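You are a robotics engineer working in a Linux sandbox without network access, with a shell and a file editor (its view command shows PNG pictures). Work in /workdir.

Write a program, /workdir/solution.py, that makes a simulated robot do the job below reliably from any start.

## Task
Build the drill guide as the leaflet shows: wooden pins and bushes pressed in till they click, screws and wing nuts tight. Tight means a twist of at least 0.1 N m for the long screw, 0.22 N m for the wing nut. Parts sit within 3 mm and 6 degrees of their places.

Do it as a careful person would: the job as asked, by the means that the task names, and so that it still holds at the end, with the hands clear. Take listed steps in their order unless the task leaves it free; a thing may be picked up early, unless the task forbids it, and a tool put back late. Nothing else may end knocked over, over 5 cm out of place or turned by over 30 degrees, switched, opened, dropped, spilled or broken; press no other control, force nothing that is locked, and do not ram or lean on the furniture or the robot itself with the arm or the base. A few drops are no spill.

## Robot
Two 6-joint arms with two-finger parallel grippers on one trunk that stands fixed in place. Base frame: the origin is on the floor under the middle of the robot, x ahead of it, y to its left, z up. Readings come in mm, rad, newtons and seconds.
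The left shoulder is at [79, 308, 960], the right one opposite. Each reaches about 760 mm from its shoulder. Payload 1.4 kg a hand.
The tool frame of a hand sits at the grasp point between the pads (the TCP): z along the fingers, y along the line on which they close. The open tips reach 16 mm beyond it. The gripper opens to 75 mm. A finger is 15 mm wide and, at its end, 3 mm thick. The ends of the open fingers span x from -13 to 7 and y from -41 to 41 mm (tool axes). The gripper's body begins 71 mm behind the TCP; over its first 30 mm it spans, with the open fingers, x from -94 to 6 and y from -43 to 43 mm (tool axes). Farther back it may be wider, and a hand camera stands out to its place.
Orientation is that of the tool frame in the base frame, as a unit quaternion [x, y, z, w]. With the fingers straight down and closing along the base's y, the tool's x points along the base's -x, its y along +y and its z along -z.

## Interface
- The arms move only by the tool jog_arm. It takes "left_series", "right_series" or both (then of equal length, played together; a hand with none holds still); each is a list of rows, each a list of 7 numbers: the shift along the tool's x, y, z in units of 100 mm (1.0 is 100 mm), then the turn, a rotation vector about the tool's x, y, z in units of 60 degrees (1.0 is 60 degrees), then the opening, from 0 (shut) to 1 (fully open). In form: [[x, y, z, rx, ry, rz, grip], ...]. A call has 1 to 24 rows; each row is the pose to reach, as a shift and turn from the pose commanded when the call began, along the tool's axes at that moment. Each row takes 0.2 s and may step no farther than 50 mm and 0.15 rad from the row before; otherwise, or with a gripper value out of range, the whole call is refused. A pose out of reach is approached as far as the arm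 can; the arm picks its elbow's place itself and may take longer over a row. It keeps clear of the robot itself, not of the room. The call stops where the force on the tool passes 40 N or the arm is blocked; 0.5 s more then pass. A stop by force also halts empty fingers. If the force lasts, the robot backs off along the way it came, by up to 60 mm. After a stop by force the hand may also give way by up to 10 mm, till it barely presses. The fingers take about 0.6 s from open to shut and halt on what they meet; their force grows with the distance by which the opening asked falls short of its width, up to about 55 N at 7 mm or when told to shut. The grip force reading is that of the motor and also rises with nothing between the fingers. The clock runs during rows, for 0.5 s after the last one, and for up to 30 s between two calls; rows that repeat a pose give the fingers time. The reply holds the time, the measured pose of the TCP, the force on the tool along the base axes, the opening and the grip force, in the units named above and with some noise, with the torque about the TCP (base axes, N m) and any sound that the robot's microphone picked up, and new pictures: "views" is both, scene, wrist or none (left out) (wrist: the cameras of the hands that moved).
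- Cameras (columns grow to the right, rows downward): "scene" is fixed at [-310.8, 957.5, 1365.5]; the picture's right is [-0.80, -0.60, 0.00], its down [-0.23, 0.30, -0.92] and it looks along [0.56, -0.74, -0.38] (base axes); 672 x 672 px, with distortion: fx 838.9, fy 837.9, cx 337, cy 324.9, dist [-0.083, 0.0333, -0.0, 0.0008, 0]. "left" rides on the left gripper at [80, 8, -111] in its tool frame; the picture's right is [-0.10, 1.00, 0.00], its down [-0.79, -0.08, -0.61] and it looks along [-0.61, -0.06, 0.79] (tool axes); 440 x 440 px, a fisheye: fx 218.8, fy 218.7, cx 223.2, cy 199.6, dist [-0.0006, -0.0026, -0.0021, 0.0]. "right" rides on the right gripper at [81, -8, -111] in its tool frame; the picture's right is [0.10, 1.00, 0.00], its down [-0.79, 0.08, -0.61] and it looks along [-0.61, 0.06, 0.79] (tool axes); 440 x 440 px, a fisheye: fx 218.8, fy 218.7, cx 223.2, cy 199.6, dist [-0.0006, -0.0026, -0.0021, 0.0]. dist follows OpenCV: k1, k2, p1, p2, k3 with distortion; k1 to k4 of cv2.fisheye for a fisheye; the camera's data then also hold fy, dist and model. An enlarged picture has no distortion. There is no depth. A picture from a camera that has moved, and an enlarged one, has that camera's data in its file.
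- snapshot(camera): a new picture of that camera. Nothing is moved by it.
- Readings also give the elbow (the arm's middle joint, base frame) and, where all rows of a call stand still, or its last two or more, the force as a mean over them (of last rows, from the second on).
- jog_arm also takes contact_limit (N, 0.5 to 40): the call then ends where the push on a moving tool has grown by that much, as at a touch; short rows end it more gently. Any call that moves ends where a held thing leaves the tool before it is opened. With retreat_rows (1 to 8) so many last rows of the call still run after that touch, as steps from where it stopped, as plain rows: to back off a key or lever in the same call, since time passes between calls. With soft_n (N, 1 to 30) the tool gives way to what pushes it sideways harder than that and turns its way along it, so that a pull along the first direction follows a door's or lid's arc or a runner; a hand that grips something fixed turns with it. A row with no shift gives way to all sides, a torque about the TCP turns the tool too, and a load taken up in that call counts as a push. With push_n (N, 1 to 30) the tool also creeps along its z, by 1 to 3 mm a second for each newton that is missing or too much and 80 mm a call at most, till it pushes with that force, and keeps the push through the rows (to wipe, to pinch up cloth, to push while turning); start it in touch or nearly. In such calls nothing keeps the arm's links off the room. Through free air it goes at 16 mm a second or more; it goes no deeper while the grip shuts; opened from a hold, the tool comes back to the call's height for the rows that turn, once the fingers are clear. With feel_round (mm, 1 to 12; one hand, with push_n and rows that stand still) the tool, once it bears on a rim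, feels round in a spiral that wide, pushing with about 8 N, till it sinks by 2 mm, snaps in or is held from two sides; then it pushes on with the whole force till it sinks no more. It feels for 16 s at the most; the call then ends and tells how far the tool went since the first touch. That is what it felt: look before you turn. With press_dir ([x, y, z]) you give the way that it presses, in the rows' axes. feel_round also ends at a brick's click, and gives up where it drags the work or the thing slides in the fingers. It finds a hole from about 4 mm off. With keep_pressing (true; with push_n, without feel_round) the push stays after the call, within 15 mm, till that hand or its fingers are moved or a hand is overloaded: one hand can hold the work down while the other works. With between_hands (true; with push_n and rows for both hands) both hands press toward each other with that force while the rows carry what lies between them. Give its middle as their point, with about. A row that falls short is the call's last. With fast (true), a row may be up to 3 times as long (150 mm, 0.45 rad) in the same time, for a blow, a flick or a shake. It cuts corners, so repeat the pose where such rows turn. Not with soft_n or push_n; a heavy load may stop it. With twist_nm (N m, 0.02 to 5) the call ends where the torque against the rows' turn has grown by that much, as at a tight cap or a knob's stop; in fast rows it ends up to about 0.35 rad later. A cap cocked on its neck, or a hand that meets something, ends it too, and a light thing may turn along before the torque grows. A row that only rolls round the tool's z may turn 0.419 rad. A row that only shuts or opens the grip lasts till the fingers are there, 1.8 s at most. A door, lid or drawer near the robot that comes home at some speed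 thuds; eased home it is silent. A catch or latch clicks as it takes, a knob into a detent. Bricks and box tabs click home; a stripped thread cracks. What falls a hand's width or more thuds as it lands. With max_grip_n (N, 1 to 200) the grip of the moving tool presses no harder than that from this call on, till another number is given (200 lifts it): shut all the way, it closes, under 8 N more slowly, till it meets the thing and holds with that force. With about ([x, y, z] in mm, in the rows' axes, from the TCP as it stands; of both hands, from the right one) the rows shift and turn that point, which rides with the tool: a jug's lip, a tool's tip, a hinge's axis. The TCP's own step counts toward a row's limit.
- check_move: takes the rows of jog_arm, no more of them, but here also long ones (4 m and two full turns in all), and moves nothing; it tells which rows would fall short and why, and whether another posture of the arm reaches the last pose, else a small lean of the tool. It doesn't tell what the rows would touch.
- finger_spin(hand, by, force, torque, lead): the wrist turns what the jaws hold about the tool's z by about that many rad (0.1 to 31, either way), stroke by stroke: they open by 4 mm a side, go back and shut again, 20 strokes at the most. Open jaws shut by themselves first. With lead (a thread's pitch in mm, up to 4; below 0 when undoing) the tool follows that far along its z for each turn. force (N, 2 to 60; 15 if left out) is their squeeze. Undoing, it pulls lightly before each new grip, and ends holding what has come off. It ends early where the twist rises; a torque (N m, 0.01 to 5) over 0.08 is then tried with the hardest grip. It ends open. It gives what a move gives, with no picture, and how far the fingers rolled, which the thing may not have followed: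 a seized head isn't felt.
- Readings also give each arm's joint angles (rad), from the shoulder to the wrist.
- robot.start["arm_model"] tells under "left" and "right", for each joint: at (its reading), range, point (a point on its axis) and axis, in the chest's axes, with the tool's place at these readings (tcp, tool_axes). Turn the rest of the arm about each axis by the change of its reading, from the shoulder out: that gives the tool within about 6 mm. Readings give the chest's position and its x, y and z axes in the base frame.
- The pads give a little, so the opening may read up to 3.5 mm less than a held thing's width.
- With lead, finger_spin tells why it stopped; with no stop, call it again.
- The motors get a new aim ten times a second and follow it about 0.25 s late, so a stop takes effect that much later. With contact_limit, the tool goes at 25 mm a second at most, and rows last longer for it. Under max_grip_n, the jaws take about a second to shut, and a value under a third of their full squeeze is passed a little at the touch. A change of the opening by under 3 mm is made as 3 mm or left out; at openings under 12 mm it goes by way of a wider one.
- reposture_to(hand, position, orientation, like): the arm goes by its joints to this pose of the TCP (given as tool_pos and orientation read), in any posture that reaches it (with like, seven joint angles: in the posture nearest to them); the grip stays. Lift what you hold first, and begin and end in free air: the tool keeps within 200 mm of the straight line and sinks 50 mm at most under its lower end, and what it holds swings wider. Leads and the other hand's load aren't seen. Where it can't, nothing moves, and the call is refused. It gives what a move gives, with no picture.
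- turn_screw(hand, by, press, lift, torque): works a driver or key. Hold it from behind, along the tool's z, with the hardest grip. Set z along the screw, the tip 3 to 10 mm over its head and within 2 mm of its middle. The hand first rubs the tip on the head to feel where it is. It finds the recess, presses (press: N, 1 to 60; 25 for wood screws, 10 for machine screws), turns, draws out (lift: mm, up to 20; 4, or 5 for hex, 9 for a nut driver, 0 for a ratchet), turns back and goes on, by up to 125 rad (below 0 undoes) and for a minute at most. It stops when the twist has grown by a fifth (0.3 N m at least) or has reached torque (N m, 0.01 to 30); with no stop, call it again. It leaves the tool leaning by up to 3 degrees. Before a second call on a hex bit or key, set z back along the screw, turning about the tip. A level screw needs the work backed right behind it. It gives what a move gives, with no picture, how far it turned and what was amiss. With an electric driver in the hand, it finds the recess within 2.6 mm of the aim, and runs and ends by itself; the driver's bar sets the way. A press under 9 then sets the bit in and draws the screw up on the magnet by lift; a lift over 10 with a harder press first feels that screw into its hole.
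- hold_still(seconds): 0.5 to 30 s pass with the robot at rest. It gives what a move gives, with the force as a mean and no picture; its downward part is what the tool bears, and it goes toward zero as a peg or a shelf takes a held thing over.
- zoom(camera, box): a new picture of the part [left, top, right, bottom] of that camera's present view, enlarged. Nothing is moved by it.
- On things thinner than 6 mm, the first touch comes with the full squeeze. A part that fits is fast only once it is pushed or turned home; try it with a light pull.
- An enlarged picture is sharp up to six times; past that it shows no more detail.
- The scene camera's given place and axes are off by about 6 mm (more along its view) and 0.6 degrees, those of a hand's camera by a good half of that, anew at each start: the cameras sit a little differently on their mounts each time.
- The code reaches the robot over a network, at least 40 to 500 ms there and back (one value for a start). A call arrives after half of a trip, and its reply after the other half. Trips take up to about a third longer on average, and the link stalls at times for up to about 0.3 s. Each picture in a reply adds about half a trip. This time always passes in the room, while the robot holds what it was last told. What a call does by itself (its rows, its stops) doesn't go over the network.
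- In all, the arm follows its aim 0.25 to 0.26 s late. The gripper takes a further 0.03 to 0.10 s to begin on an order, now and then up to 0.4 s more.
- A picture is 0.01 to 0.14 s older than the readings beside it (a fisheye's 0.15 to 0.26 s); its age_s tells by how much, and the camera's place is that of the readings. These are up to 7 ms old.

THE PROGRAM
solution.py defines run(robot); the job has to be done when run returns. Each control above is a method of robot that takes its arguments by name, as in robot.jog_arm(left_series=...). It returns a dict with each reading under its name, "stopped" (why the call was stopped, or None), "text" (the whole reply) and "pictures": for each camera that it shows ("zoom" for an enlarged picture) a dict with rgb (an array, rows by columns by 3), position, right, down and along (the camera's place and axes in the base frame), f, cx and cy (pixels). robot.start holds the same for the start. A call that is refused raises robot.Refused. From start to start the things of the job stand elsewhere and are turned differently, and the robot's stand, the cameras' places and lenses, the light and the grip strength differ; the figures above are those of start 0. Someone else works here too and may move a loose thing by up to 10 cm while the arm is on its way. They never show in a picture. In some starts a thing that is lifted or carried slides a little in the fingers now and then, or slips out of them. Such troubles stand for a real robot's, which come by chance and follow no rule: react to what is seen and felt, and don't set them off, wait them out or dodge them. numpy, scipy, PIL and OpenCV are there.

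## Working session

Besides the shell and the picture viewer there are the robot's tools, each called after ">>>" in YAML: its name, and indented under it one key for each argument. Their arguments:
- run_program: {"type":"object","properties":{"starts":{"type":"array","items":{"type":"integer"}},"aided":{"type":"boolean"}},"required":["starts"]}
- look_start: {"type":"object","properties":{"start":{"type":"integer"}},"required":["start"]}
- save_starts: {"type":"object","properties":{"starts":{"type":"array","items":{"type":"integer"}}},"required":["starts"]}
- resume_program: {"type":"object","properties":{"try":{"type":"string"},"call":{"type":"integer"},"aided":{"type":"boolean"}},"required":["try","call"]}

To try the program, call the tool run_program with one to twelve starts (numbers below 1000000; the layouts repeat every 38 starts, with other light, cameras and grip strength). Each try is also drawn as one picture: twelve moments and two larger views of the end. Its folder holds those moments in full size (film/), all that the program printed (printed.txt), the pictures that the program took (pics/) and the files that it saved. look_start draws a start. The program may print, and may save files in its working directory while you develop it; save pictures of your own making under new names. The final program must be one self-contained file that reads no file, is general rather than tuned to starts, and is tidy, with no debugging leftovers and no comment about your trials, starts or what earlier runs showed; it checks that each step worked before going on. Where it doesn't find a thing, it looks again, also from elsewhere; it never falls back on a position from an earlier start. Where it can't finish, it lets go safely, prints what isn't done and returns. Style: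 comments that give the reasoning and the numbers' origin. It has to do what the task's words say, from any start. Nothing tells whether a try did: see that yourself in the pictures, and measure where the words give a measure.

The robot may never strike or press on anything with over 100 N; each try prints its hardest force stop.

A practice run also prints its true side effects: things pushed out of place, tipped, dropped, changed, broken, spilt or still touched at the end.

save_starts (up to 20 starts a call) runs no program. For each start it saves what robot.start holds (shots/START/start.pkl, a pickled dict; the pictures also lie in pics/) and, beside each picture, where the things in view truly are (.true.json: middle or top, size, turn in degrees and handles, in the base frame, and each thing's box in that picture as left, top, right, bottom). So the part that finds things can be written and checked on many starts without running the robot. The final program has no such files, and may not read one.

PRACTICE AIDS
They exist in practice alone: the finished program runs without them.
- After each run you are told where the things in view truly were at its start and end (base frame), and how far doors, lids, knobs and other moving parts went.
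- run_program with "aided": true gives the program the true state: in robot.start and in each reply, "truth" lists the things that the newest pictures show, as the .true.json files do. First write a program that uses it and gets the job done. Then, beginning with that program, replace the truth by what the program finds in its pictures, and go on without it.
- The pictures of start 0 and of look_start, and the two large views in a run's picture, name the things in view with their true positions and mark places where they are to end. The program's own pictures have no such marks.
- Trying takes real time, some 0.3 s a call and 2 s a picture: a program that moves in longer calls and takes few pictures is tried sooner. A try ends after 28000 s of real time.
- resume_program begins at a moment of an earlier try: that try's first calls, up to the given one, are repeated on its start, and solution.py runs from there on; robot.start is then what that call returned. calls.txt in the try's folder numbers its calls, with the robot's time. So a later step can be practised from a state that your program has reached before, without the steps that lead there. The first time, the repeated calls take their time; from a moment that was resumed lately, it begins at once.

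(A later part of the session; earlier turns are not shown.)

View /workdir/runs/077_start3/sheet.png

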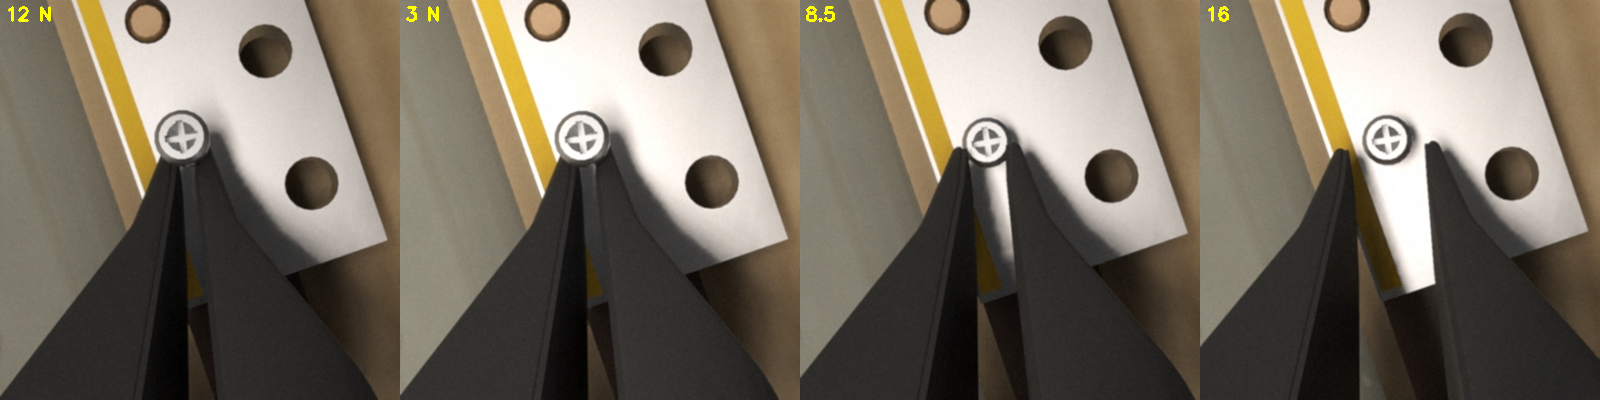

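```bash
cd /workdir && wc -l src/* && cat src/10_geometry.py src/20_bench.py src/30_arm.py
```

```text
   199 src/10_geometry.py
    70 src/20_bench.py
   285 src/30_arm.py
   183 src/40_views.py
   154 src/45_fit.py
   220 src/50_cell.py
   210 src/55_survey.py
   205 src/60_parts.py
   201 src/65_grasps.py
   155 src/70_handling.py
   248 src/75_seating.py
   125 src/78_turning.py
   176 src/80_staging.py
   140 src/85_board.py
   107 src/88_search.py
   119 src/90_job.py
  2797 total
"""Builds the drill guide of the leaflet with two soft arms and their hand cameras."""
import copy
import functools
import itertools

import cv2
import numpy as np
from scipy.ndimage import binary_fill_holes, map_coordinates, median_filter
from scipy.optimize import least_squares
from scipy.spatial import ConvexHull
from scipy.spatial.transform import Rotation

# ======================================================================================
# Poses: 4 x 4 matrices in mm
# ======================================================================================

X, Y, Z = np.eye(3)


class Trouble(Exception):
    """A step did not work out; the text says what was seen or felt."""


class NoWay(Trouble):
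    """A hand cannot get to a pose without meeting something."""


class Lost(Trouble):
    """A part is not where it is thought to be."""

    def __init__(self, thing, how):
        super().__init__(f"the {thing.kind} {how}")
        thing.lost = True


def note(*what):  # DEV
    pass  # DEV


def unit(v):
    return v / np.maximum(np.linalg.norm(v, axis=-1, keepdims=True), 1e-12)


def turn(vector):
    return cv2.Rodrigues(np.array(vector, float))[0]


def turn_vector(axes):
    return Rotation.from_matrix(axes[:3, :3]).as_rotvec()


def pose(position=(0, 0, 0), axes=np.eye(3)):
    T = np.eye(4)
    T[:3, :3], T[:3, 3] = axes, position
    return T


def flat_pose(x, y, z, yaw=0.0):
    return pose((x, y, z), turn(Z * yaw))


def inverse(T):
    """A true inverse: with the transpose, rounding errors would triple at each update of a pose."""
    return np.linalg.inv(T)


def place(T, points):
    return np.asarray(points, float) @ T[:3, :3].T + T[:3, 3]


def shifted(T, shift):
    return pose(T[:3, 3] + shift, T[:3, :3])


def swung(T, centre, vector):
    """T turned by a rotation vector about a point."""
    R = turn(vector)
    return pose(centre + R @ (T[:3, 3] - centre), R @ T[:3, :3])


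def blend(A, B, share):
    rotation = turn(turn_vector(A[:3, :3].T @ B[:3, :3]) * share)
    return pose(A[:3, 3] + share * (B[:3, 3] - A[:3, 3]), A[:3, :3] @ rotation)


def gap(A, B):
    """Distance in mm and angle in rad between two poses."""
    cosine = (np.trace(A[:3, :3].T @ B[:3, :3]) - 1) / 2
    return np.linalg.norm(A[:3, 3] - B[:3, 3]), np.arccos(np.clip(cosine, -1, 1))


def heading(v):
    return np.arctan2(v[1], v[0])


def hand_axes(yaw, lean):
    """Tool axes with the fingers down, leant away from the camera, then turned (degrees)."""
    return turn(Z * np.radians(yaw)) @ turn(-Y * np.radians(lean)) @ np.diag([-1.0, 1.0, -1.0])


# ======================================================================================
# Solids: unions of convex pieces, with the edges that a camera would see
# ======================================================================================

def circle(radius, z, x=0.0, y=0.0, count=32):
    a = np.arange(count) * 2 * np.pi / count
    return np.c_[x + radius * np.cos(a), y + radius * np.sin(a), np.full(count, float(z))]


def lathe(*profile, x=0.0, y=0.0):
    """Corners of a turned piece, from (diameter, height) pairs."""
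    return np.vstack([circle(diameter / 2, z, x, y) for diameter, z in profile])


def block(xs, ys, zs):
    return np.array(list(itertools.product(xs, ys, zs)), float)


def faces_of(corners):
    return np.unique(ConvexHull(corners).equations.round(6), axis=0)


def skin(corners, spacing):
    """Points spread over the surface of a convex piece."""
    points = []
    for a, b, c in corners[ConvexHull(corners).simplices]:
        count = int(np.ceil(max(np.linalg.norm([b - a, c - a, c - b], axis=1)) / (spacing / 2)))
        points += [a + (b - a) * i / count + (c - a) * j / count
                   for i in range(count + 1) for j in range(count + 1 - i)]
    points = np.vstack([corners, points])
    return np.vstack([corners, points[np.unique((points / spacing).round(), axis=0, return_index=True)[1]]])


def screened(points, eye, pieces, slack=0.15):
    """Which points a convex piece (given by its faces) hides from the eye.

    The way from such a point to the eye has come in by all back faces before it leaves by a front one.
    """
    hidden, points = np.zeros(len(points), bool), np.vstack([points.T, np.ones(len(points))])
    for faces in pieces:
        end = faces[:, :3] @ eye + faces[:, 3] + slack
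        front = faces[end > 0] @ points + slack
        behind = np.nonzero((front < 0).all(0))[0]
        if len(behind):
            front, back = front[:, behind], np.maximum(faces[end <= 0] @ points[:, behind] + slack, 1e-9)
            enter = (back / (back - end[end <= 0, None])).max(0, initial=0)
            hidden[behind[enter < (front / (front - end[end > 0, None])).min(0, initial=1)]] = True
    return hidden


class Solid:
    """A shape. Holes are drawn on it as rings (x, y, z, diameter, +1 on top or -1 below)."""

    def __init__(self, pieces, rings=(), spacing=1.2):
        self.parts, self.corners = pieces, np.vstack(pieces)
        self.skin = np.vstack([skin(piece, 4 * spacing) for piece in pieces])
        self.pieces = [faces_of(piece) for piece in pieces]
        self.low, self.high = self.corners.min(0), self.corners.max(0)
        self.middle = (self.low + self.high) / 2
        self.radius = np.linalg.norm(self.corners - self.middle, axis=1).max()
        edges = []
        for piece in pieces:
            hull = ConvexHull(piece)
            for i, k in itertools.product(range(len(hull.simplices)), range(3)):
                j = hull.neighbors[i, k]
                first, second = hull.equations[[i, j], :3]
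                if i < j and first @ second < 0.9999:
                    a, b = piece[np.delete(hull.simplices[i], k)]
                    edges.append((a, b, first, second, first @ second < 0.8))
        for x, y, z, diameter, side in rings:
            rim = circle(diameter / 2, z, x, y, 20)
            edges += [(a, b, Z * side, Z * side, True) for a, b in zip(rim, np.roll(rim, 1, 0))]
        rows = []
        for a, b, first, second, sharp in edges:
            count = int(np.ceil(np.linalg.norm(b - a) / spacing))
            rows += [np.r_[a + (b - a) * (i + 0.5) / count, unit(b - a), first, second, sharp]
                     for i in range(count)]
        self.samples = np.array(rows)

    @staticmethod
    def joined(members):
        """Several (solid, pose) pairs as one shape to look for."""
        whole = copy.copy(SOLIDS["washer"])
        whole.pieces = [faces @ inverse(T) for solid, T in members for faces in solid.pieces]
        whole.samples = np.vstack([np.c_[place(T, solid.samples[:, :3]),
                                         (solid.samples[:, 3:12].reshape(-1, 3, 3) @ T[:3, :3].T).reshape(-1, 9),
                                         solid.samples[:, 12]] for solid, T in members])
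        return whole

    def edges(self, eye):
        """Points and directions on the outline and on the sharp edges that face the eye."""
        point, along, first, second = np.split(self.samples[:, :12], 4, axis=1)
        facing = [((eye - point) * normal).sum(1) > 0 for normal in (first, second)]
        seen = (facing[0] ^ facing[1]) | (facing[0] & (self.samples[:, 12] > 0))
        point, along = point[seen], along[seen]
        seen = ~screened(point, eye, self.pieces) if len(self.pieces) > 1 else slice(None)
        return point[seen], along[seen]


# ======================================================================================
# The bench and its parts, measured from pictures
# ======================================================================================
# All places are in the bench's frame, which is tied to the wooden racks that are fixed on
# the mat: x away from the robot, y to its left, z up from the floor. Where each arm stands
# in this frame is part of its calibration.

MAT = 742.0
TABLE = 730.0
MAT_X, MAT_Y = (320.0, 860.0), (-562.0, 338.0)

# Holes as (x, y, z, diameter), in the frame of what they are drilled in.
RACK_HOLES = np.array([(405, 168 + 40 * i, 756, 13) for i in range(4)]
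                      + [(460, 188 + 40 * i, 756, 13) for i in range(3)]
                      + [(525, 162, 758, 6), (525, 204, 758, 6)], float)
BOARD_HOLES = np.array([(40, y, 21, d) for y, d in ((-80, 6), (-48, 10), (48, 10), (80, 6))], float)
PLATE_HOLES = np.array([(-13, 32 * i, 12, 12.2) for i in range(-3, 4)]
                       + [(10, y, 12, d) for y, d in ((-80, 6.8), (-48, 10.6), (48, 10.6), (80, 6.8))]
                       + [(11, 0, 12, 8.6)], float)
FENCE_HOLES = np.array([(0, y, 20, d) for y, d in ((-80, 6.6), (-48, 10.6), (48, 10.6), (80, 6.6))], float)


def rings(holes):
    return [(*hole, 1) for hole in holes]


# Each part has its origin in the middle of its lowest face, and z pointing up as built in.
WING = ((6.3, 1.7), (11.5, 3.7), (19.2, 13.9), (19.2, 19.8), (12.7, 20.9), (6.7, 11.4))  # (radius, height)
BUSH = [lathe((8.2, 0), (9.3, 0.8), (9.3, 2.3)), lathe((12, 2.3), (12, 10)), lathe((18, 10), (18, 21))]
SOLIDS = {
    "board": Solid([block((-65, 65), (-180, 180), (3, 21))]
                   + [lathe((8, 21), (8, 49.2), (6.4, 50), y=y) for y in (-155, 155)], rings(BOARD_HOLES), 2.5),
    "fence": Solid([block((-15, 15), (-180, 180), (0, 20))], rings(FENCE_HOLES), 2.5),
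    "plate": Solid([block((-25, 25), (-114, 114), (0, 12))], rings(PLATE_HOLES), 2.5),
    "pin": Solid([lathe((7, 0), (10, 2.5), (10, 41.5), (7, 44))]),
    "screw": Solid([lathe((4.4, 0), (6, 0.8), (6, 38)), lathe((11, 38), (11, 41), (9, 42))]),
    "blue bush": Solid(BUSH, [(0, 0, 21, 5.7, 1), (0, 0, 0, 5.7, -1)]),
    "red bush": Solid(BUSH, [(0, 0, 21, 7.7, 1), (0, 0, 0, 7.7, -1)]),
    "stop block": Solid([block((-24.5, 24.5), (-18, 18), (0, 20))], [(0, 0, 20, 9.8, 1), (0, 0, 0, 9.8, -1)]),
    "washer": Solid([lathe((24, 0), (24, 2))], [(0, 0, 2, 8.4, 1)]),
    "wing nut": Solid([lathe((15.8, 0), (15.8, 10.5))]
                      + [np.array([(x, side * r, z) for r, z in WING for x in (-1.9, 1.9)]) for side in (-1, 1)],
                      [(0, 0, 10.5, 8.6, 1), (0, 0, 0, 8.6, -1)]),
    "index pin": Solid([lathe((6.4, 0), (8, 0.8), (8, 10)), lathe((12, 10), (12, 24)),
                        lathe((20, 24), (20, 37), (12, 41))]),
}

WEIGHTS = {"fence": 1.5, "plate": 3.0}  # N; the other parts are too light to make the arm sag

PIN_PLACES = [(525, 246, MAT), (525, 288, MAT)]
WASHER_PLACES = [(475, -362, 752), (475, -422, 752)]
SUPPORTS = [block((312, 1000), (-570, 1200), (690, TABLE)), block(MAT_X, MAT_Y, (TABLE, MAT))]
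RACKS = [block((391, 419), (148, 308), (MAT, 756)), block((446, 474), (168, 288), (MAT, 756)),
         block((511, 539), (100, 308), (MAT, 758))]
FURNITURE = RACKS + [
    *[lathe((14, MAT), (14, z), x=x, y=y) for x, y, z in WASHER_PLACES],  # the washers' pegs
    *[lathe((7, z), (7, z + 8), x=x, y=y) for x, y, z in WASHER_PLACES],
    block((625, 685), (118, 318), (MAT, 812)),  # the tool stand and its two drivers, which turn at a touch
    lathe((44, 812), (44, 955), x=655, y=178),
    lathe((68, 812), (68, 1005), x=655, y=260),
    np.vstack([block((665, 900), (-325, 100), (MAT,)), block((770, 900), (-325, 100), (1030,))]),  # the leaflet
    block((560, 657), (343, 454), (TABLE, 752)),  # the tray and the other kit behind it
    block((680, 900), (330, 480), (TABLE, 900)),
    block((-200, 1000), (-800, -595), (0, 1500)),  # the wall
]
RACK_SHAPES = Solid(RACKS, spacing=10)
BENCH = Solid(RACKS + [block(MAT_X, MAT_Y, (TABLE, MAT))] + [lathe((24, z), (24, z + 2), x=x, y=y) for x, y, z in WASHER_PLACES],
              rings(RACK_HOLES), 4)


# ======================================================================================
# The arms
# ======================================================================================

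# Joint ranges and link lengths are those of robot.start["arm_model"], written for the six
# joints that move: base yaw, shoulder, elbow, wrist pitch, wrist yaw, roll.
JOINT_LOW = np.array([-2.5, -1.536, -1.536, -1.536, -1.536, -2.059])
JOINT_HIGH = np.array([2.5, 2.059, 1.483, 1.536, 1.536, 2.059])
JOINT_AXES = np.array([Z, Y, Y, Y, Z, X])
LINKS = np.array([(20, 0, 0), (0, 0, 264), (245, 0, 60), (74, 0, 0), (0, 0, 0), (166.3, 0, -44)], float)
TOOL_AXES = np.array([[0, 0, 1.0], [0, 1, 0], [-1, 0, 0]])
STIFFNESS = np.array([72, 72, 72, 9, 8, 10.0])  # N m per rad, from pressing on the mat
FLEX = 0.25  # mm per N: by so much the readings go on down when the tool is held up
LINK_MASSES = np.array([0, 1.4, 1.0, 0.45, 0.4, 0.7])  # kg, rough: they only shape the sag


def chain(q):
    """The frame of each link at its joint, and last the tool's pose, from the arm's foot."""
    frames, R, p = [], np.eye(3), np.zeros(3)
    for angle, axis, link in zip(q, JOINT_AXES, LINKS):
        R = R @ turn(axis * angle)
        frames.append(pose(p, R))
        p = p + R @ link
    return frames + [pose(p, R @ TOOL_AXES)]


def joints_for(T):
    """Joint angles for a tool pose (or a stack of them), elbow up. Out of reach, the arm is stretched."""
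    wrist = T[..., :3, 3] - 166.3 * T[..., :3, 2] - 44 * T[..., :3, 0]
    yaw = np.arctan2(wrist[..., 1], wrist[..., 0])
    cos, sin = np.cos(yaw)[..., None], np.sin(yaw)[..., None]
    outward, sideways = cos * T[..., 0, :3] + sin * T[..., 1, :3], cos * T[..., 1, :3] - sin * T[..., 0, :3]
    side, roll = np.arcsin(np.clip(sideways[..., 2], -1, 1)), np.arctan2(sideways[..., 0], sideways[..., 1])
    pitch = np.arctan2(-T[..., 2, 2], outward[..., 2])
    out, up = np.hypot(wrist[..., 0], wrist[..., 1]) - 20 - 74 * np.cos(pitch), wrist[..., 2] + 74 * np.sin(pitch)
    upper, fore = 264, np.hypot(245, 60)
    bend = np.arccos(np.clip((out ** 2 + up ** 2 - upper ** 2 - fore ** 2) / (2 * upper * fore), -1, 1))
    shoulder = np.arctan2(out, up) - np.arctan2(fore * np.sin(bend), upper + fore * np.cos(bend))
    elbow = bend - np.arctan2(245, 60)
    return np.stack([yaw, shoulder, elbow, pitch - shoulder - elbow, side, roll], -1)


def weight_torques(q):
    """What the arm's own weight puts on each joint, N m."""
    frames = chain(q)
    origins = np.array([frame[:3, 3] for frame in frames]) / 1000
    weights = np.outer(LINK_MASSES, -9.81 * Z)
    moments = np.cross((origins[:-1] + origins[1:]) / 2, weights)
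    about_joints = np.cumsum(moments[::-1], 0)[::-1] - np.cross(origins[:-1], np.cumsum(weights[::-1], 0)[::-1])
    return np.array([frame[:3, :3] @ axis @ m for frame, axis, m in zip(frames, JOINT_AXES, about_joints)])


def levers(q):
    """How far (m) the fingertips move for one rad of each joint."""
    frames = chain(q)
    tip = place(frames[-1], 12 * Z)
    return np.array([np.cross(frame[:3, :3] @ axis, tip - frame[:3, 3]) for frame, axis in zip(frames, JOINT_AXES)]) / 1000


USUAL_TORQUES = weight_torques([0, 0.7, -0.2, 0.9, 0, 0])  # at work over the mat


def finger_pieces(opening):
    """The two fingers as convex pieces in the tool's frame: a blunt tip, a wedge and a long heel.

    The tips end at 16 mm, but are felt to touch about 1 mm sooner.
    """
    sections = [(17, -5, 3), (-11, -30, 7.5), (-35, -54, 17), (-48, -96, 22), (-71, -96, 28)]  # z, back edge, thickness
    return [np.vstack([block((back, 6.5), side * (opening / 2 + np.array([0, thick])), (z,))
                       for z, back, thick in piece])
            for side in (-1, 1) for piece in (sections[:2], sections[1:3], sections[2:])]


HAND_PIECES = [block((-96, 8), (-45, 45), (-88, -66)), block((-74, -14), (-30, 30), (-205, -88))]
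CAMERA_PIECES = [np.array([(x, y, z) for x, z in ((82, -137), (99, -124), (87, -106), (70, -119)) for y in (-22, 22)], float),
                 block((-14, 72), (-14, 14), (-128, -116))]

# An arm's errors: its foot's place (3), joint zeros (6), sag per N m (6), the camera's seat
# (3 + 3) and the foot's tilt (2). The spreads follow the figures given for the robot.
ERROR_SPREAD = np.r_[150, 150, 3, [0.02] * 6, 1e-5, 0.0015, 0.0015, 0.008, 0.008, 1e-5,
                     [3.5] * 3, [0.007] * 3, [0.012] * 2]


class Arm:
    """One arm. Its methods take and give true poses in the bench's frame."""

    def __init__(self, robot, name, latest):
        self.robot, self.name, self.latest = robot, name, latest
        self.side = 1 if name == "left" else -1
        self.foot = np.array([60.0, 300.0 * self.side, 960.0])
        self.errors = np.zeros(len(ERROR_SPREAD))
        self.lens = {key: value for key, value in robot.start["pictures"][name].items() if key != "rgb"}
        self.mount = inverse(self.read_pose()) @ shifted(camera_pose(self.lens), -self.foot)
        self.opening, self.aim = 75.0, self.read_pose()
        self.held, self.hold = None, None  # what the fingers hold, and its pose in the tool's frame
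        self.span, self.taken_from = 0.0, None  # the opening with which it was taken, and how it lay
        self.free = 0.0  # the upward force that is read with nothing borne
        self.heard = ""  # the sounds that came with this arm's moves

    # ---- between readings and truth

    def read(self, what):
        return self.latest[f"{self.name}_{what}"]

    def read_pose(self):
        axes = Rotation.from_quat(self.read("orientation")).as_matrix()
        return pose(np.array(self.read("tool_pos")) - self.foot, axes)

    def base(self):
        return self.foot + self.errors[:3]

    def stand(self, errors):
        return pose(self.foot + errors[:3], turn((*errors[21:23], 0)))

    def flange(self, q, torques, errors):
        return self.stand(errors) @ chain(q + errors[3:9] + errors[9:15] * torques)[-1]

    def seat(self, errors):
        return pose(errors[15:18], turn(errors[18:21]))

    def true_pose(self, reading):
        q = joints_for(reading)
        return self.flange(q, weight_torques(q), self.errors)

    def joints(self, T):
        """The joint readings at which the tool truly is at T."""
        q = joints_for(inverse(self.stand(self.errors)) @ T) - self.errors[3:9]
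        return q - self.errors[9:15] * weight_torques(q)

    def pose(self):
        return self.true_pose(self.read_pose())

    def eye(self):
        """The camera's true pose in the tool's frame."""
        return self.mount @ self.seat(self.errors)

    def width(self):
        return self.read("gripper_width")

    def slack(self, T):
        """How far (rad) the joints stay from their limits and from a straight elbow at T."""
        q = joints_for(inverse(self.stand(self.errors)) @ T)
        read = q - self.errors[3:9] - self.errors[9:15] * USUAL_TORQUES
        straight = np.minimum(q[..., 2], read[..., 2]) + np.arctan2(245, 60) - 0.25
        return np.minimum(np.minimum(read - JOINT_LOW, JOINT_HIGH - read).min(-1), straight)

    def off_body(self, T):
        """The room (mm) that is left at T between the hand and the robot's own shelf and feet.

        check_move shows that it keeps the camera's middle 40 mm from them, and the fingers,
        counted as wide open, 20 mm. The shelf ends 90 mm ahead of the shoulders and 90 mm
        under them; the camera keeps 50 mm higher still, or the shelf would block its view.
        """
        points = place(self.aim_for(T), np.vstack([self.mount[:3, 3], *finger_pieces(75)]))
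        points[0, 2] -= 50
        shelf = np.hypot(np.maximum(points[:, 0] - 90, 0), np.maximum(points[:, 2] + 90, 0))
        room = np.minimum(shelf, np.hypot(points[:, 0], points[:, 1]) - 50)
        return min(room[0] - 40, room[1:].min() - 20)

    # ---- moving

    def call(self, control, **arguments):
        reply = getattr(self.robot, control)(**arguments)
        self.latest.update(reply)
        self.heard += f"{reply.get('heard') or ''} "
        if reply.get("heard"):  # DEV
            note("HEARD", reply["heard"])  # DEV
        if self.held and self.opening == 0 and abs(self.width() - self.span) > 2.5:
            self.span = self.width()
            self.anchor()
            raise Lost(self.held, "has slipped in the fingers" if self.span > 1.5 else "has slipped out of the fingers")
        return reply

    def jog(self, rows, **options):
        return self.call("jog_arm", **{f"{self.name}_series": rows}, **options)

    def send(self, aims, **options):
        """Runs through aims, given as the poses that would be read. Returns why it stopped early, if it did."""
        path = [self.aim]
        for aim in aims:
            distance, angle = gap(path[-1], aim)
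            count = int(np.ceil(max(distance / 48, angle / 0.146) / (3 if options.get("fast") else 1)))
            path += [blend(path[-1], aim, i / count) for i in range(1, count)] + [aim]
        for first in range(1, len(path), 24):
            steps = inverse(self.aim) @ path[first:first + 24]
            reply = self.jog([[*(T[:3, 3] / 100).tolist(), *(turn_vector(T) / np.radians(60)).tolist(),
                               self.opening / 75] for T in steps], **options)
            if reply["stopped"] or "out of reach" in reply["text"]:
                self.anchor()
                return reply["stopped"] or "a pose was out of reach"
            self.aim = path[first + len(steps) - 1]
        return None

    def anchor(self):
        """Makes the present pose the commanded one, where that is no longer known."""
        self.call("reposture_to", hand=self.name, position=self.read("tool_pos"),
                  orientation=self.read("orientation"), like=self.read("joint angles"))
        self.aim = self.read_pose()

    def aim_for(self, T, push=0.0):
        """What to aim at for the tool to be at T and to push down there (N)."""
        q = self.joints(T)
        return chain(q - levers(q) @ Z * push / STIFFNESS)[-1]

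    def line(self, goal, step=20.0, swing=0.12):
        start = self.pose()
        distance, angle = gap(start, goal)
        count = int(np.ceil(max(distance / step, angle / swing, 1)))
        return [blend(start, goal, (i + 1) / count) for i in range(count)]

    def follow(self, poses, wait=2, **options):
        """Runs through poses, bearing what is held. The rows of waiting let the arm come to rest."""
        weight = WEIGHTS.get(self.held.kind, 0) if self.held else 0
        aims = [self.aim_for(T, -weight) for T in poses]
        return self.send(aims + aims[-1:] * wait, **options)

    def aim_moved(self, shift, push=0.0):
        """The aim moved on by a shift (mm) and by more downward push (N).

        Sideways shifts go mostly to the soft wrist joints: the friction of shoulder and elbow
        would swallow them, and in touch they then change the downward push least.
        """
        arms = levers(joints_for(self.read_pose()))
        yields = arms / STIFFNESS[:, None]
        force = np.linalg.solve(arms.T @ yields, np.multiply(shift, (1, 1, 0)) / 1000) - push * Z
        return chain(joints_for(shifted(self.aim, Z * shift[2])) + yields @ force)[-1]

    def nudge(self, shift=(0, 0, 0), push=0.0, rows=1, wait=2):
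        goal = self.aim_moved(shift, push)
        return self.send([blend(self.aim, goal, min((i + 1) / rows, 1)) for i in range(rows + wait)])

    def wiggle(self, *radii):
        """Circles the aim round its place. In touch that is a sideways force of 1 N for 4 mm."""
        return self.send([self.aim_moved(point) for radius in radii for point in circle(radius, 0, count=6)] + [self.aim] * 2)

    def trim(self, goal, across=0.6, up=1.5, tries=5):
        """Takes out the few mm by which friction and sag leave the tool off a pose."""
        for _ in range(tries):
            miss = goal[:3, 3] - self.pose()[:3, 3]
            off = np.array([np.hypot(*miss[:2]) > across] * 2 + [abs(miss[2]) > up])
            if not off.any() or self.nudge(np.clip(miss * off * 0.9, -6, 6)):
                break

    def rise(self, height):
        """Straight up, slowly, as the fingers or the part may still be between things. Friction swallows the first 5 mm."""
        steps = [shifted(self.pose(), Z * dz) for dz in np.arange(height + 5, 1, -4.0)[::-1]]
        self.follow([T for T in steps if self.slack(T) > 0] or [self.pose()])

    def relax(self):
        """Takes the push off, so that the arm does not spring when it lets go, but stays in touch."""
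        load = self.bearing() - self.free
        if load > 2:
            rest, rows = shifted(self.read_pose(), Z * FLEX * (load - 1)), int(load / 4) + 2
            self.send([blend(self.aim, rest, min((i + 1) / rows, 1)) for i in range(rows + 1)])

    def bearing(self):
        """The upward force on the tool. It is good to about 1 N; the sideways ones are not."""
        return self.read("contact_force")[2]

    def twist(self):
        """The torque (N m) of the roll joint. Its lag behind the aim tells that better than the reading."""
        return STIFFNESS[5] * turn_vector(inverse(self.read_pose()) @ self.aim)[2]

    def grip(self, opening, **options):
        """Moves the fingers alone and returns the opening that they reach."""
        self.opening = float(np.clip(opening, 0, 75))
        self.jog([[0.0] * 6 + [self.opening / 75]] * 3, **options)
        return self.width()

    # ---- looking

    def snapshot(self):
        return View(self, self.robot.snapshot(camera=self.name)["pictures"][self.name])

    def close_up(self, points, margin=6.0):
        """An enlarged picture that holds the given points, with a margin in mm."""
        local = place(inverse(self.pose() @ self.eye()), np.atleast_2d(points))
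        pixels = project(self.lens, local)
        half = np.ptp(pixels, axis=0).max() / 2 + margin * self.lens["f"] / np.linalg.norm(local, axis=1).min()
        half = np.clip(half, 37, 150)  # a box of 74 px is the sixfold enlargement
        centre = np.clip((pixels.min(0) + pixels.max(0)) / 2, half, 439 - half)
        box = np.r_[centre - half, centre + half].tolist()
        return View(self, self.robot.zoom(camera=self.name, box=box)["pictures"]["zoom"])
```

```bash
cd /workdir && cat src/40_views.py src/45_fit.py
```

```text
# ======================================================================================
# Pictures
# ======================================================================================

def camera_pose(picture):
    axes = np.c_[picture["right"], picture["down"], picture["along"]]
    return pose(picture["position"], Rotation.from_matrix(axes).as_matrix())


def bent(lens, angle):
    return angle * (1 + sum(k * angle ** (2 * i + 2) for i, k in enumerate(lens["dist"])))


def centre_of(lens):
    """cx and cy count from the picture's corner, arrays from the middle of the first pixel."""
    return np.array([lens["cx"], lens["cy"]]) - 0.5


def project(lens, points):
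    """Pixels of points given in the camera's frame."""
    if lens.get("model") == "fisheye":
        off_axis = np.maximum(np.hypot(points[:, 0], points[:, 1]), 1e-9)
        scale = bent(lens, np.arctan2(off_axis, points[:, 2])) / off_axis
    else:
        scale = 1 / np.maximum(points[:, 2], 1e-3)
    return points[:, :2] * scale[:, None] * (lens["f"], lens.get("fy", lens["f"])) + centre_of(lens)


class View:
    """A picture of a hand camera, with the camera's true pose."""

    def __init__(self, arm, picture):
        self.arm, self.lens, self.rgb = arm, picture, picture["rgb"]
        self.q = joints_for(shifted(camera_pose(picture), -arm.foot) @ inverse(arm.mount))
        self.torques = weight_torques(self.q)
        self.opening, self.field = arm.width(), None
        self.hand = [faces_of(piece) for piece in finger_pieces(self.opening) + HAND_PIECES]
        self.update()

    def update(self):
        """Takes up the arm's present calibration."""
        self.tool = self.arm.flange(self.q, self.torques, self.arm.errors)
        self.pose = self.tool @ self.arm.eye()
        self.eye = self.pose[:3, 3]

    def pixels(self, points):
        return project(self.lens, place(inverse(self.pose), points))

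    def rays(self, pixels):
        lens = self.lens
        flat = (pixels - centre_of(lens)) / (lens["f"], lens.get("fy", lens["f"]))
        radius = angle = np.linalg.norm(flat, axis=1)
        if lens.get("model") == "fisheye":
            for _ in range(3):
                angle = angle + radius - bent(lens, angle)
        else:
            angle = np.arctan(radius)
        return np.c_[unit(flat) * np.sin(angle)[:, None], np.cos(angle)] @ self.pose[:3, :3].T

    def on_plane(self, pixels, z):
        rays = self.rays(pixels)
        return self.eye + rays * ((z - self.eye[2]) / np.minimum(rays[:, 2], -1e-3))[:, None]

    def scale(self, point):
        """Pixels per mm at a point."""
        return self.lens["f"] / np.linalg.norm(point - self.eye, axis=-1)

    def shows(self, points, margin=1.0, border=4):
        """Which points lie in the picture and are not behind the hand itself (mm of margin)."""
        pixels = self.pixels(points)
        seen = ((pixels > border) & (pixels < np.array(self.rgb.shape[1::-1]) - 1 - border)).all(1)
        seen &= unit(points - self.eye) @ self.pose[:3, 2] > 0.5  # the fisheye's rim is black
        if margin is not None:
            back = inverse(self.tool)
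            seen[seen] = ~screened(place(back, points[seen]), place(back, self.eye), self.hand, -margin)
        return seen


def dark_spots(view):
    """Pixels of round dark spots: peaks of the smaller curvature of the brightness."""
    brightness = np.log(view.rgb.max(2).astype(np.float32) + 15)
    best = 0
    for size in (1.2, 1.8, 2.6, 3.8, 5.5):
        smooth = cv2.GaussianBlur(brightness, (0, 0), size)
        xx, yy, xy = (cv2.Sobel(smooth, -1, dx, dy) / 4 for dx, dy in ((2, 0), (0, 2), (1, 1)))
        best = np.maximum(best, size ** 2 * ((xx + yy) / 2 - np.hypot((xx - yy) / 2, xy)))
    rows, columns = np.nonzero((best == cv2.dilate(best, np.ones((5, 5)))) & (best > 0.06))
    return np.c_[columns, rows].astype(float)


def find_pattern(view, spots, holes, z, least, yaw_limit=np.pi, stretch=0.15):
    """Looks for a pattern of holes on a level top at height z, before the camera is trusted.

    Pairs of spots are tried as pairs of holes; the best trials are then fitted with a
    homography's affine part, which takes up a few degrees of camera error. Returns the
    pattern's pose, the holes that were matched and their pixels, or None.
    """
    points = view.on_plane(spots, z)
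    keep = (np.linalg.norm(points - view.eye, axis=1) < 2.0 * (view.eye[2] - z)) & view.shows(points, 4)
    spots, found = spots[keep], points[keep, :2] @ (1, 1j)
    model = holes[:, :2] @ (1, 1j)
    trials = []
    for i, j in itertools.combinations(range(len(model)), 2):
        if 60 < abs(model[j] - model[i]) < 170:
            ratio = (found[None] - found[:, None]) / (model[j] - model[i])
            a, b = np.nonzero((abs(abs(ratio) - 1) < stretch) & (abs(np.angle(ratio)) <= yaw_limit))
            trials += list(found[a, None] + ratio[a, b, None] * (model - model[i]))
    if not trials:
        return None
    trials = np.array(trials)
    misses = np.array([abs(column[:, None] - found).min(1) for column in trials.T])
    best = None
    terms = np.c_[np.ones(len(model)), model, 0.02 * model.conj()]
    for guess in trials[np.argsort(-np.exp(-(misses / 4) ** 2).sum(0))[:12]]:
        for limit in (6, 4, 3):
            distance = abs(guess[:, None] - found)
            nearest, matched = distance.argmin(1), distance.min(1) < limit
            if matched.sum() < least:
                break
            answer = np.linalg.lstsq(np.vstack([terms[matched], [0, 0, 0.1]]),
                                     np.r_[found[nearest[matched]], 0], rcond=None)[0]
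            guess = terms @ answer
        else:
            score = np.exp(-(distance.min(1) / 3) ** 2).sum()
            if best is None or score > best[0]:
                T = flat_pose(answer[0].real, answer[0].imag, z - holes[0, 2], np.angle(answer[1]))
                best = score, T, holes[matched, :3], spots[nearest[matched]]
    return best and best[1:]


PLAN_X, PLAN_Y = np.arange(300, 680.0), np.arange(-575, 460.0)  # a plan has one cell per mm


def plan_view(view, z):
    """The picture redrawn from above on the level z, and how finely (px per mm) it shows each cell.

    Colours are logarithms relative to the mat's, which takes out exposure and colour cast.
    """
    coarse = block(PLAN_X[2::5], PLAN_Y[2::5], (z,))
    shape = len(PLAN_X) // 5, len(PLAN_Y) // 5

    def fine(values):
        return cv2.resize(values.reshape(*shape, -1).astype(np.float32), (len(PLAN_Y), len(PLAN_X)))

    colour = np.log(cv2.remap(view.rgb, fine(view.pixels(coarse)), None, cv2.INTER_CUBIC) + np.float32(8))
    detail = fine(view.scale(coarse) * unit(view.eye - coarse)[:, 2]) * (fine(view.shows(coarse, 3)) > 0.99)
    mat = (detail > 0.3) & (PLAN_X[:, None] > MAT_X[0]) & (PLAN_Y > MAT_Y[0]) & (PLAN_Y < MAT_Y[1])
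    samples = colour[mat][::7]
    if len(samples) < 500:
        return colour, 0 * detail
    # Wood and paint are all redder than the mat, which is the greenest thing in view.
    green = samples @ (-0.75, 1, -0.25)
    return colour - np.median(samples[green > np.percentile(green, 65)], 0).astype(np.float32), detail


def distance_plan(pieces):
    """For each cell of a plan, how far (mm) it is from lying under one of the convex pieces."""
    mask = np.zeros((len(PLAN_X), len(PLAN_Y)), np.uint8)
    for corners in pieces:
        cells = np.rint(corners[:, 1::-1] - (PLAN_Y[0], PLAN_X[0])).astype(np.int32)
        cv2.fillConvexPoly(mask, cv2.convexHull(cells), 1)
    return cv2.distanceTransform(1 - mask, cv2.DIST_L2, 5)


def read_plan(plan, points):
    cells = np.clip(np.rint(points[..., :2] - (PLAN_X[0], PLAN_Y[0])), 0, np.subtract(plan.shape, 1)).astype(int)
    return plan[cells[..., 0], cells[..., 1]]


def mosaic(views, z, known=()):
    """One plan from many pictures, each cell from those that show it best.

    The known pieces are left out. Returns the plan and which of its cells are seen at all.
    """
    total, weights = 0, 1e-9
    for view in views:
        colour, detail = plan_view(view, z)
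        stretch = [(view.eye[2] - z) / np.clip(view.eye[2] - corners[:, 2:], 30, view.eye[2] - z) for corners in known]
        detail = detail * (distance_plan([view.eye + (corners - view.eye) * s for corners, s in zip(known, stretch)]) > 3)
        total, weights = total + colour * detail[..., None] ** 6, weights + detail ** 6
    return total / weights[..., None], weights > 0.3 ** 6


# ======================================================================================
# Fitting shapes to the edges in pictures
# ======================================================================================

def edge_field(view):
    """Per pixel, the 2 x 2 tensor of the squared colour gradient, in units of the grain.

    Dividing by the local brightness makes an edge as strong in the hand's shadow as in the
    light. Hue counts more than brightness, as a shadow on the grey mat has no edge in it.
    """
    if view.field is None:
        red, green, blue = view.rgb.astype(np.float32).transpose(2, 0, 1)
        grey, size = (red + green + blue) / 3, 0.7 if view.lens.get("model") == "fisheye" else 1.2
        planes = [cv2.GaussianBlur(grey, (0, 0), size)]
        planes += [1.5 * cv2.GaussianBlur(channel - green, (0, 0), 1.3 * size) for channel in (red, blue)]
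        gx, gy = (np.array([cv2.Sobel(plane, -1, *order) for plane in planes]) for order in ((1, 0), (0, 1)))
        field = np.array([(gx * gx).sum(0), (gx * gy).sum(0), (gy * gy).sum(0)])
        field /= (cv2.GaussianBlur(grey, (0, 0), 8 * size) + 25) ** 2
        view.field = field / max(np.median((field[0] + field[2])[40:180, 60:380]), 1e-4)
    return view.field


def edge_strength(view, pixels, normals):
    """How much more the colour changes across a line than along it."""
    xx, xy, yy = (map_coordinates(plane, np.moveaxis(pixels, -1, 0)[::-1], order=1) for plane in edge_field(view))
    nx, ny = normals[..., 0], normals[..., 1]
    across = np.maximum(xx * nx * nx + 2 * xy * nx * ny + yy * ny * ny, 0)
    return np.maximum(np.sqrt(across) - 0.7 * np.sqrt(np.maximum(xx + yy - across, 0)), 0)


def credit(strength):
    """0 for grain, towards 1 for a clear edge, so that one bright edge cannot outvote the rest."""
    return strength ** 2 / (strength ** 2 + 2.5 ** 2)


def visible_edges(solid, T, view, cover=(), most=260):
    """Edge points in the solid's frame, and their normals in the picture.

    cover: (solid, pose) pairs that may stand in front. None: not even the hand does.
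    """
    points, along = solid.edges(place(inverse(T), view.eye))
    keep = view.shows(place(T, points), None if cover is None else 0.6)
    for other, there in cover or ():
        back = inverse(there)
        keep &= ~screened(place(back @ T, points), place(back, view.eye), other.pieces, 0.05)
    keep = np.nonzero(keep)[0]
    keep = keep[::len(keep) // most + 1]
    tangent = unit(view.pixels(place(T, points[keep] + 0.1 * along[keep])) - view.pixels(place(T, points[keep])))
    return points[keep], tangent[:, ::-1] * (1, -1)


def freedom(shifts=(), turns=()):
    """Ways in which a pose is uncertain: shifts (mm) and turns (rad), each as long as its spread."""
    return np.array([np.r_[v, 0, 0, 0] for v in shifts] + [np.r_[0, 0, 0, v] for v in turns])


def nearest_edges(view, pixels, normals, span):
    """For each pixel, the way along its normal to the best edge within about `span`, and its worth."""
    steps = np.linspace(-1.5, 1.5, 25) * span
    profile = edge_strength(view, pixels[:, None] + steps[:, None] * normals[:, None], normals[:, None])
    before, here, after = profile[:, :-2], profile[:, 1:-1], profile[:, 2:]
    worth = credit(here) * (here >= np.maximum(before, after)) * np.exp(-0.5 * (steps[1:-1] / span) ** 2)
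    pick = np.arange(len(pixels)), worth.argmax(1)
    nudge = 0.5 * (after - before)[pick] / np.maximum((2 * here - before - after)[pick], 1e-6)
    return steps[1:-1][pick[1]] + np.clip(nudge, -1, 1) * (steps[1] - steps[0]), worth[pick]


def fit(solid, T, views, free, reach=2.0, cover=(), pivot=None):
    """Moves a solid, within `free`, till its edges lie on those of the pictures.

    reach is how far off (mm) the edges may be at first. Returns the pose and the share of
    its visible edges that the pictures bear out.
    """
    centre = place(T, solid.middle) if pivot is None else pivot
    amounts, support = np.zeros(len(free)), 0.0

    def moved(u):
        twist = u @ free
        return shifted(swung(T, centre, twist[3:]), twist[:3])

    for width in np.geomspace(reach, min(reach, 0.35), 7):
        now = moved(amounts)
        nudged = [moved(amounts + 0.01 * step) for step in np.eye(len(free))]
        slopes, offsets, weights, worths = [], [], [], []
        for view in views:
            points, normals = visible_edges(solid, now, view, cover)
            if len(points) >= 8:
                pixels, span = view.pixels(place(now, points)), max(width * view.scale(centre), 1.2)
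                offset, worth = nearest_edges(view, pixels, normals, span)
                slope = [((view.pixels(place(other, points)) - pixels) * normals).sum(1) / 0.01 for other in nudged]
                slopes.append(np.array(slope).T / span)
                offsets.append(offset / span)
                # Neighbouring samples share their errors: a picture counts as 60 of them.
                weights.append(9 * worth * min(1, 60 / len(points)))
                worths.append(worth)
        if not slopes:
            return T, 0.0
        slope, offset, weight = np.vstack(slopes), np.concatenate(offsets), np.concatenate(weights)
        change = np.zeros(len(free))
        for _ in range(4):
            trust = weight / (1 + 6 * (offset - slope @ change) ** 2)
            change = np.linalg.solve(slope.T * trust @ slope + np.eye(len(free)), slope.T * trust @ offset - amounts)
        amounts, support = amounts + change, np.concatenate(worths).mean()
    return moved(amounts), support


def edge_maps(view, blur):
    """Edge credit for eight directions of the normal, widened by `blur` pixels."""
    xx, xy, yy = edge_field(view)
    maps = []
    for angle in np.arange(8) * np.pi / 8:
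        nx, ny = np.float32(np.cos(angle)), np.float32(np.sin(angle))
        across = np.maximum(xx * nx * nx + 2 * xy * nx * ny + yy * ny * ny, 0)
        strength = np.maximum(np.sqrt(across) - np.sqrt(np.maximum(xx + yy - across, 0)), 0)
        maps.append(cv2.GaussianBlur(credit(strength), (0, 0), blur))
    return np.array(maps)


def search(solid, guesses, views, shifts, cover=(), keep=3, most=90):
    """Scores each guessed pose at each shift by the edges under it. Returns the best, one per guess."""
    step = np.sort(np.linalg.norm(shifts - shifts[0], axis=1))[1]
    scores = np.zeros((len(guesses), len(shifts)))
    for view in views:
        maps = edge_maps(view, max(0.6, 0.45 * step * view.scale(place(guesses[0], solid.middle))))
        for T, score in zip(guesses, scores):
            points, normals = visible_edges(solid, T, view, cover, most)
            if len(points) >= 8:
                there = place(T, points)
                pixels = view.pixels(there)
                slopes = np.array([view.pixels(there + axis) - pixels for axis in np.eye(3)])
                pixels = np.rint(pixels + np.tensordot(shifts, slopes, 1)).astype(int)
                pixels = np.clip(pixels, 0, np.array(maps.shape[:0:-1]) - 1)
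                bins = np.rint(np.arctan2(normals[:, 1], normals[:, 0]) * 8 / np.pi).astype(int) % 8
                score += maps[bins, pixels[..., 1], pixels[..., 0]].sum(1) / max(len(points), 30)
    return [shifted(guesses[i], shifts[scores[i].argmax()]) for i in np.argsort(-scores.max(1), kind="stable")[:keep]]


def grid(reach, step, first=X, second=Y):
    steps = np.arange(-np.ceil(reach / step), np.ceil(reach / step) + 1) * step
    return np.array([a * first + b * second for a in steps for b in steps if np.hypot(a, b) <= reach + step])


def view_grid(view, point, reach, step, rise):
    """Shifts that move a point evenly over the picture, each the likeliest one that does so.

    rise: how uncertain the point's height is, for 1 mm that its place is.
    """
    ray = unit(point - view.eye)
    across = unit(np.cross(ray, view.pose[:3, 1]) * (1, 1, 0))
    upward = unit(np.cross(across, ray))
    likeliest = upward * (1, 1, rise ** 2)
    return grid(reach, step, across, likeliest / (likeliest @ upward))
```

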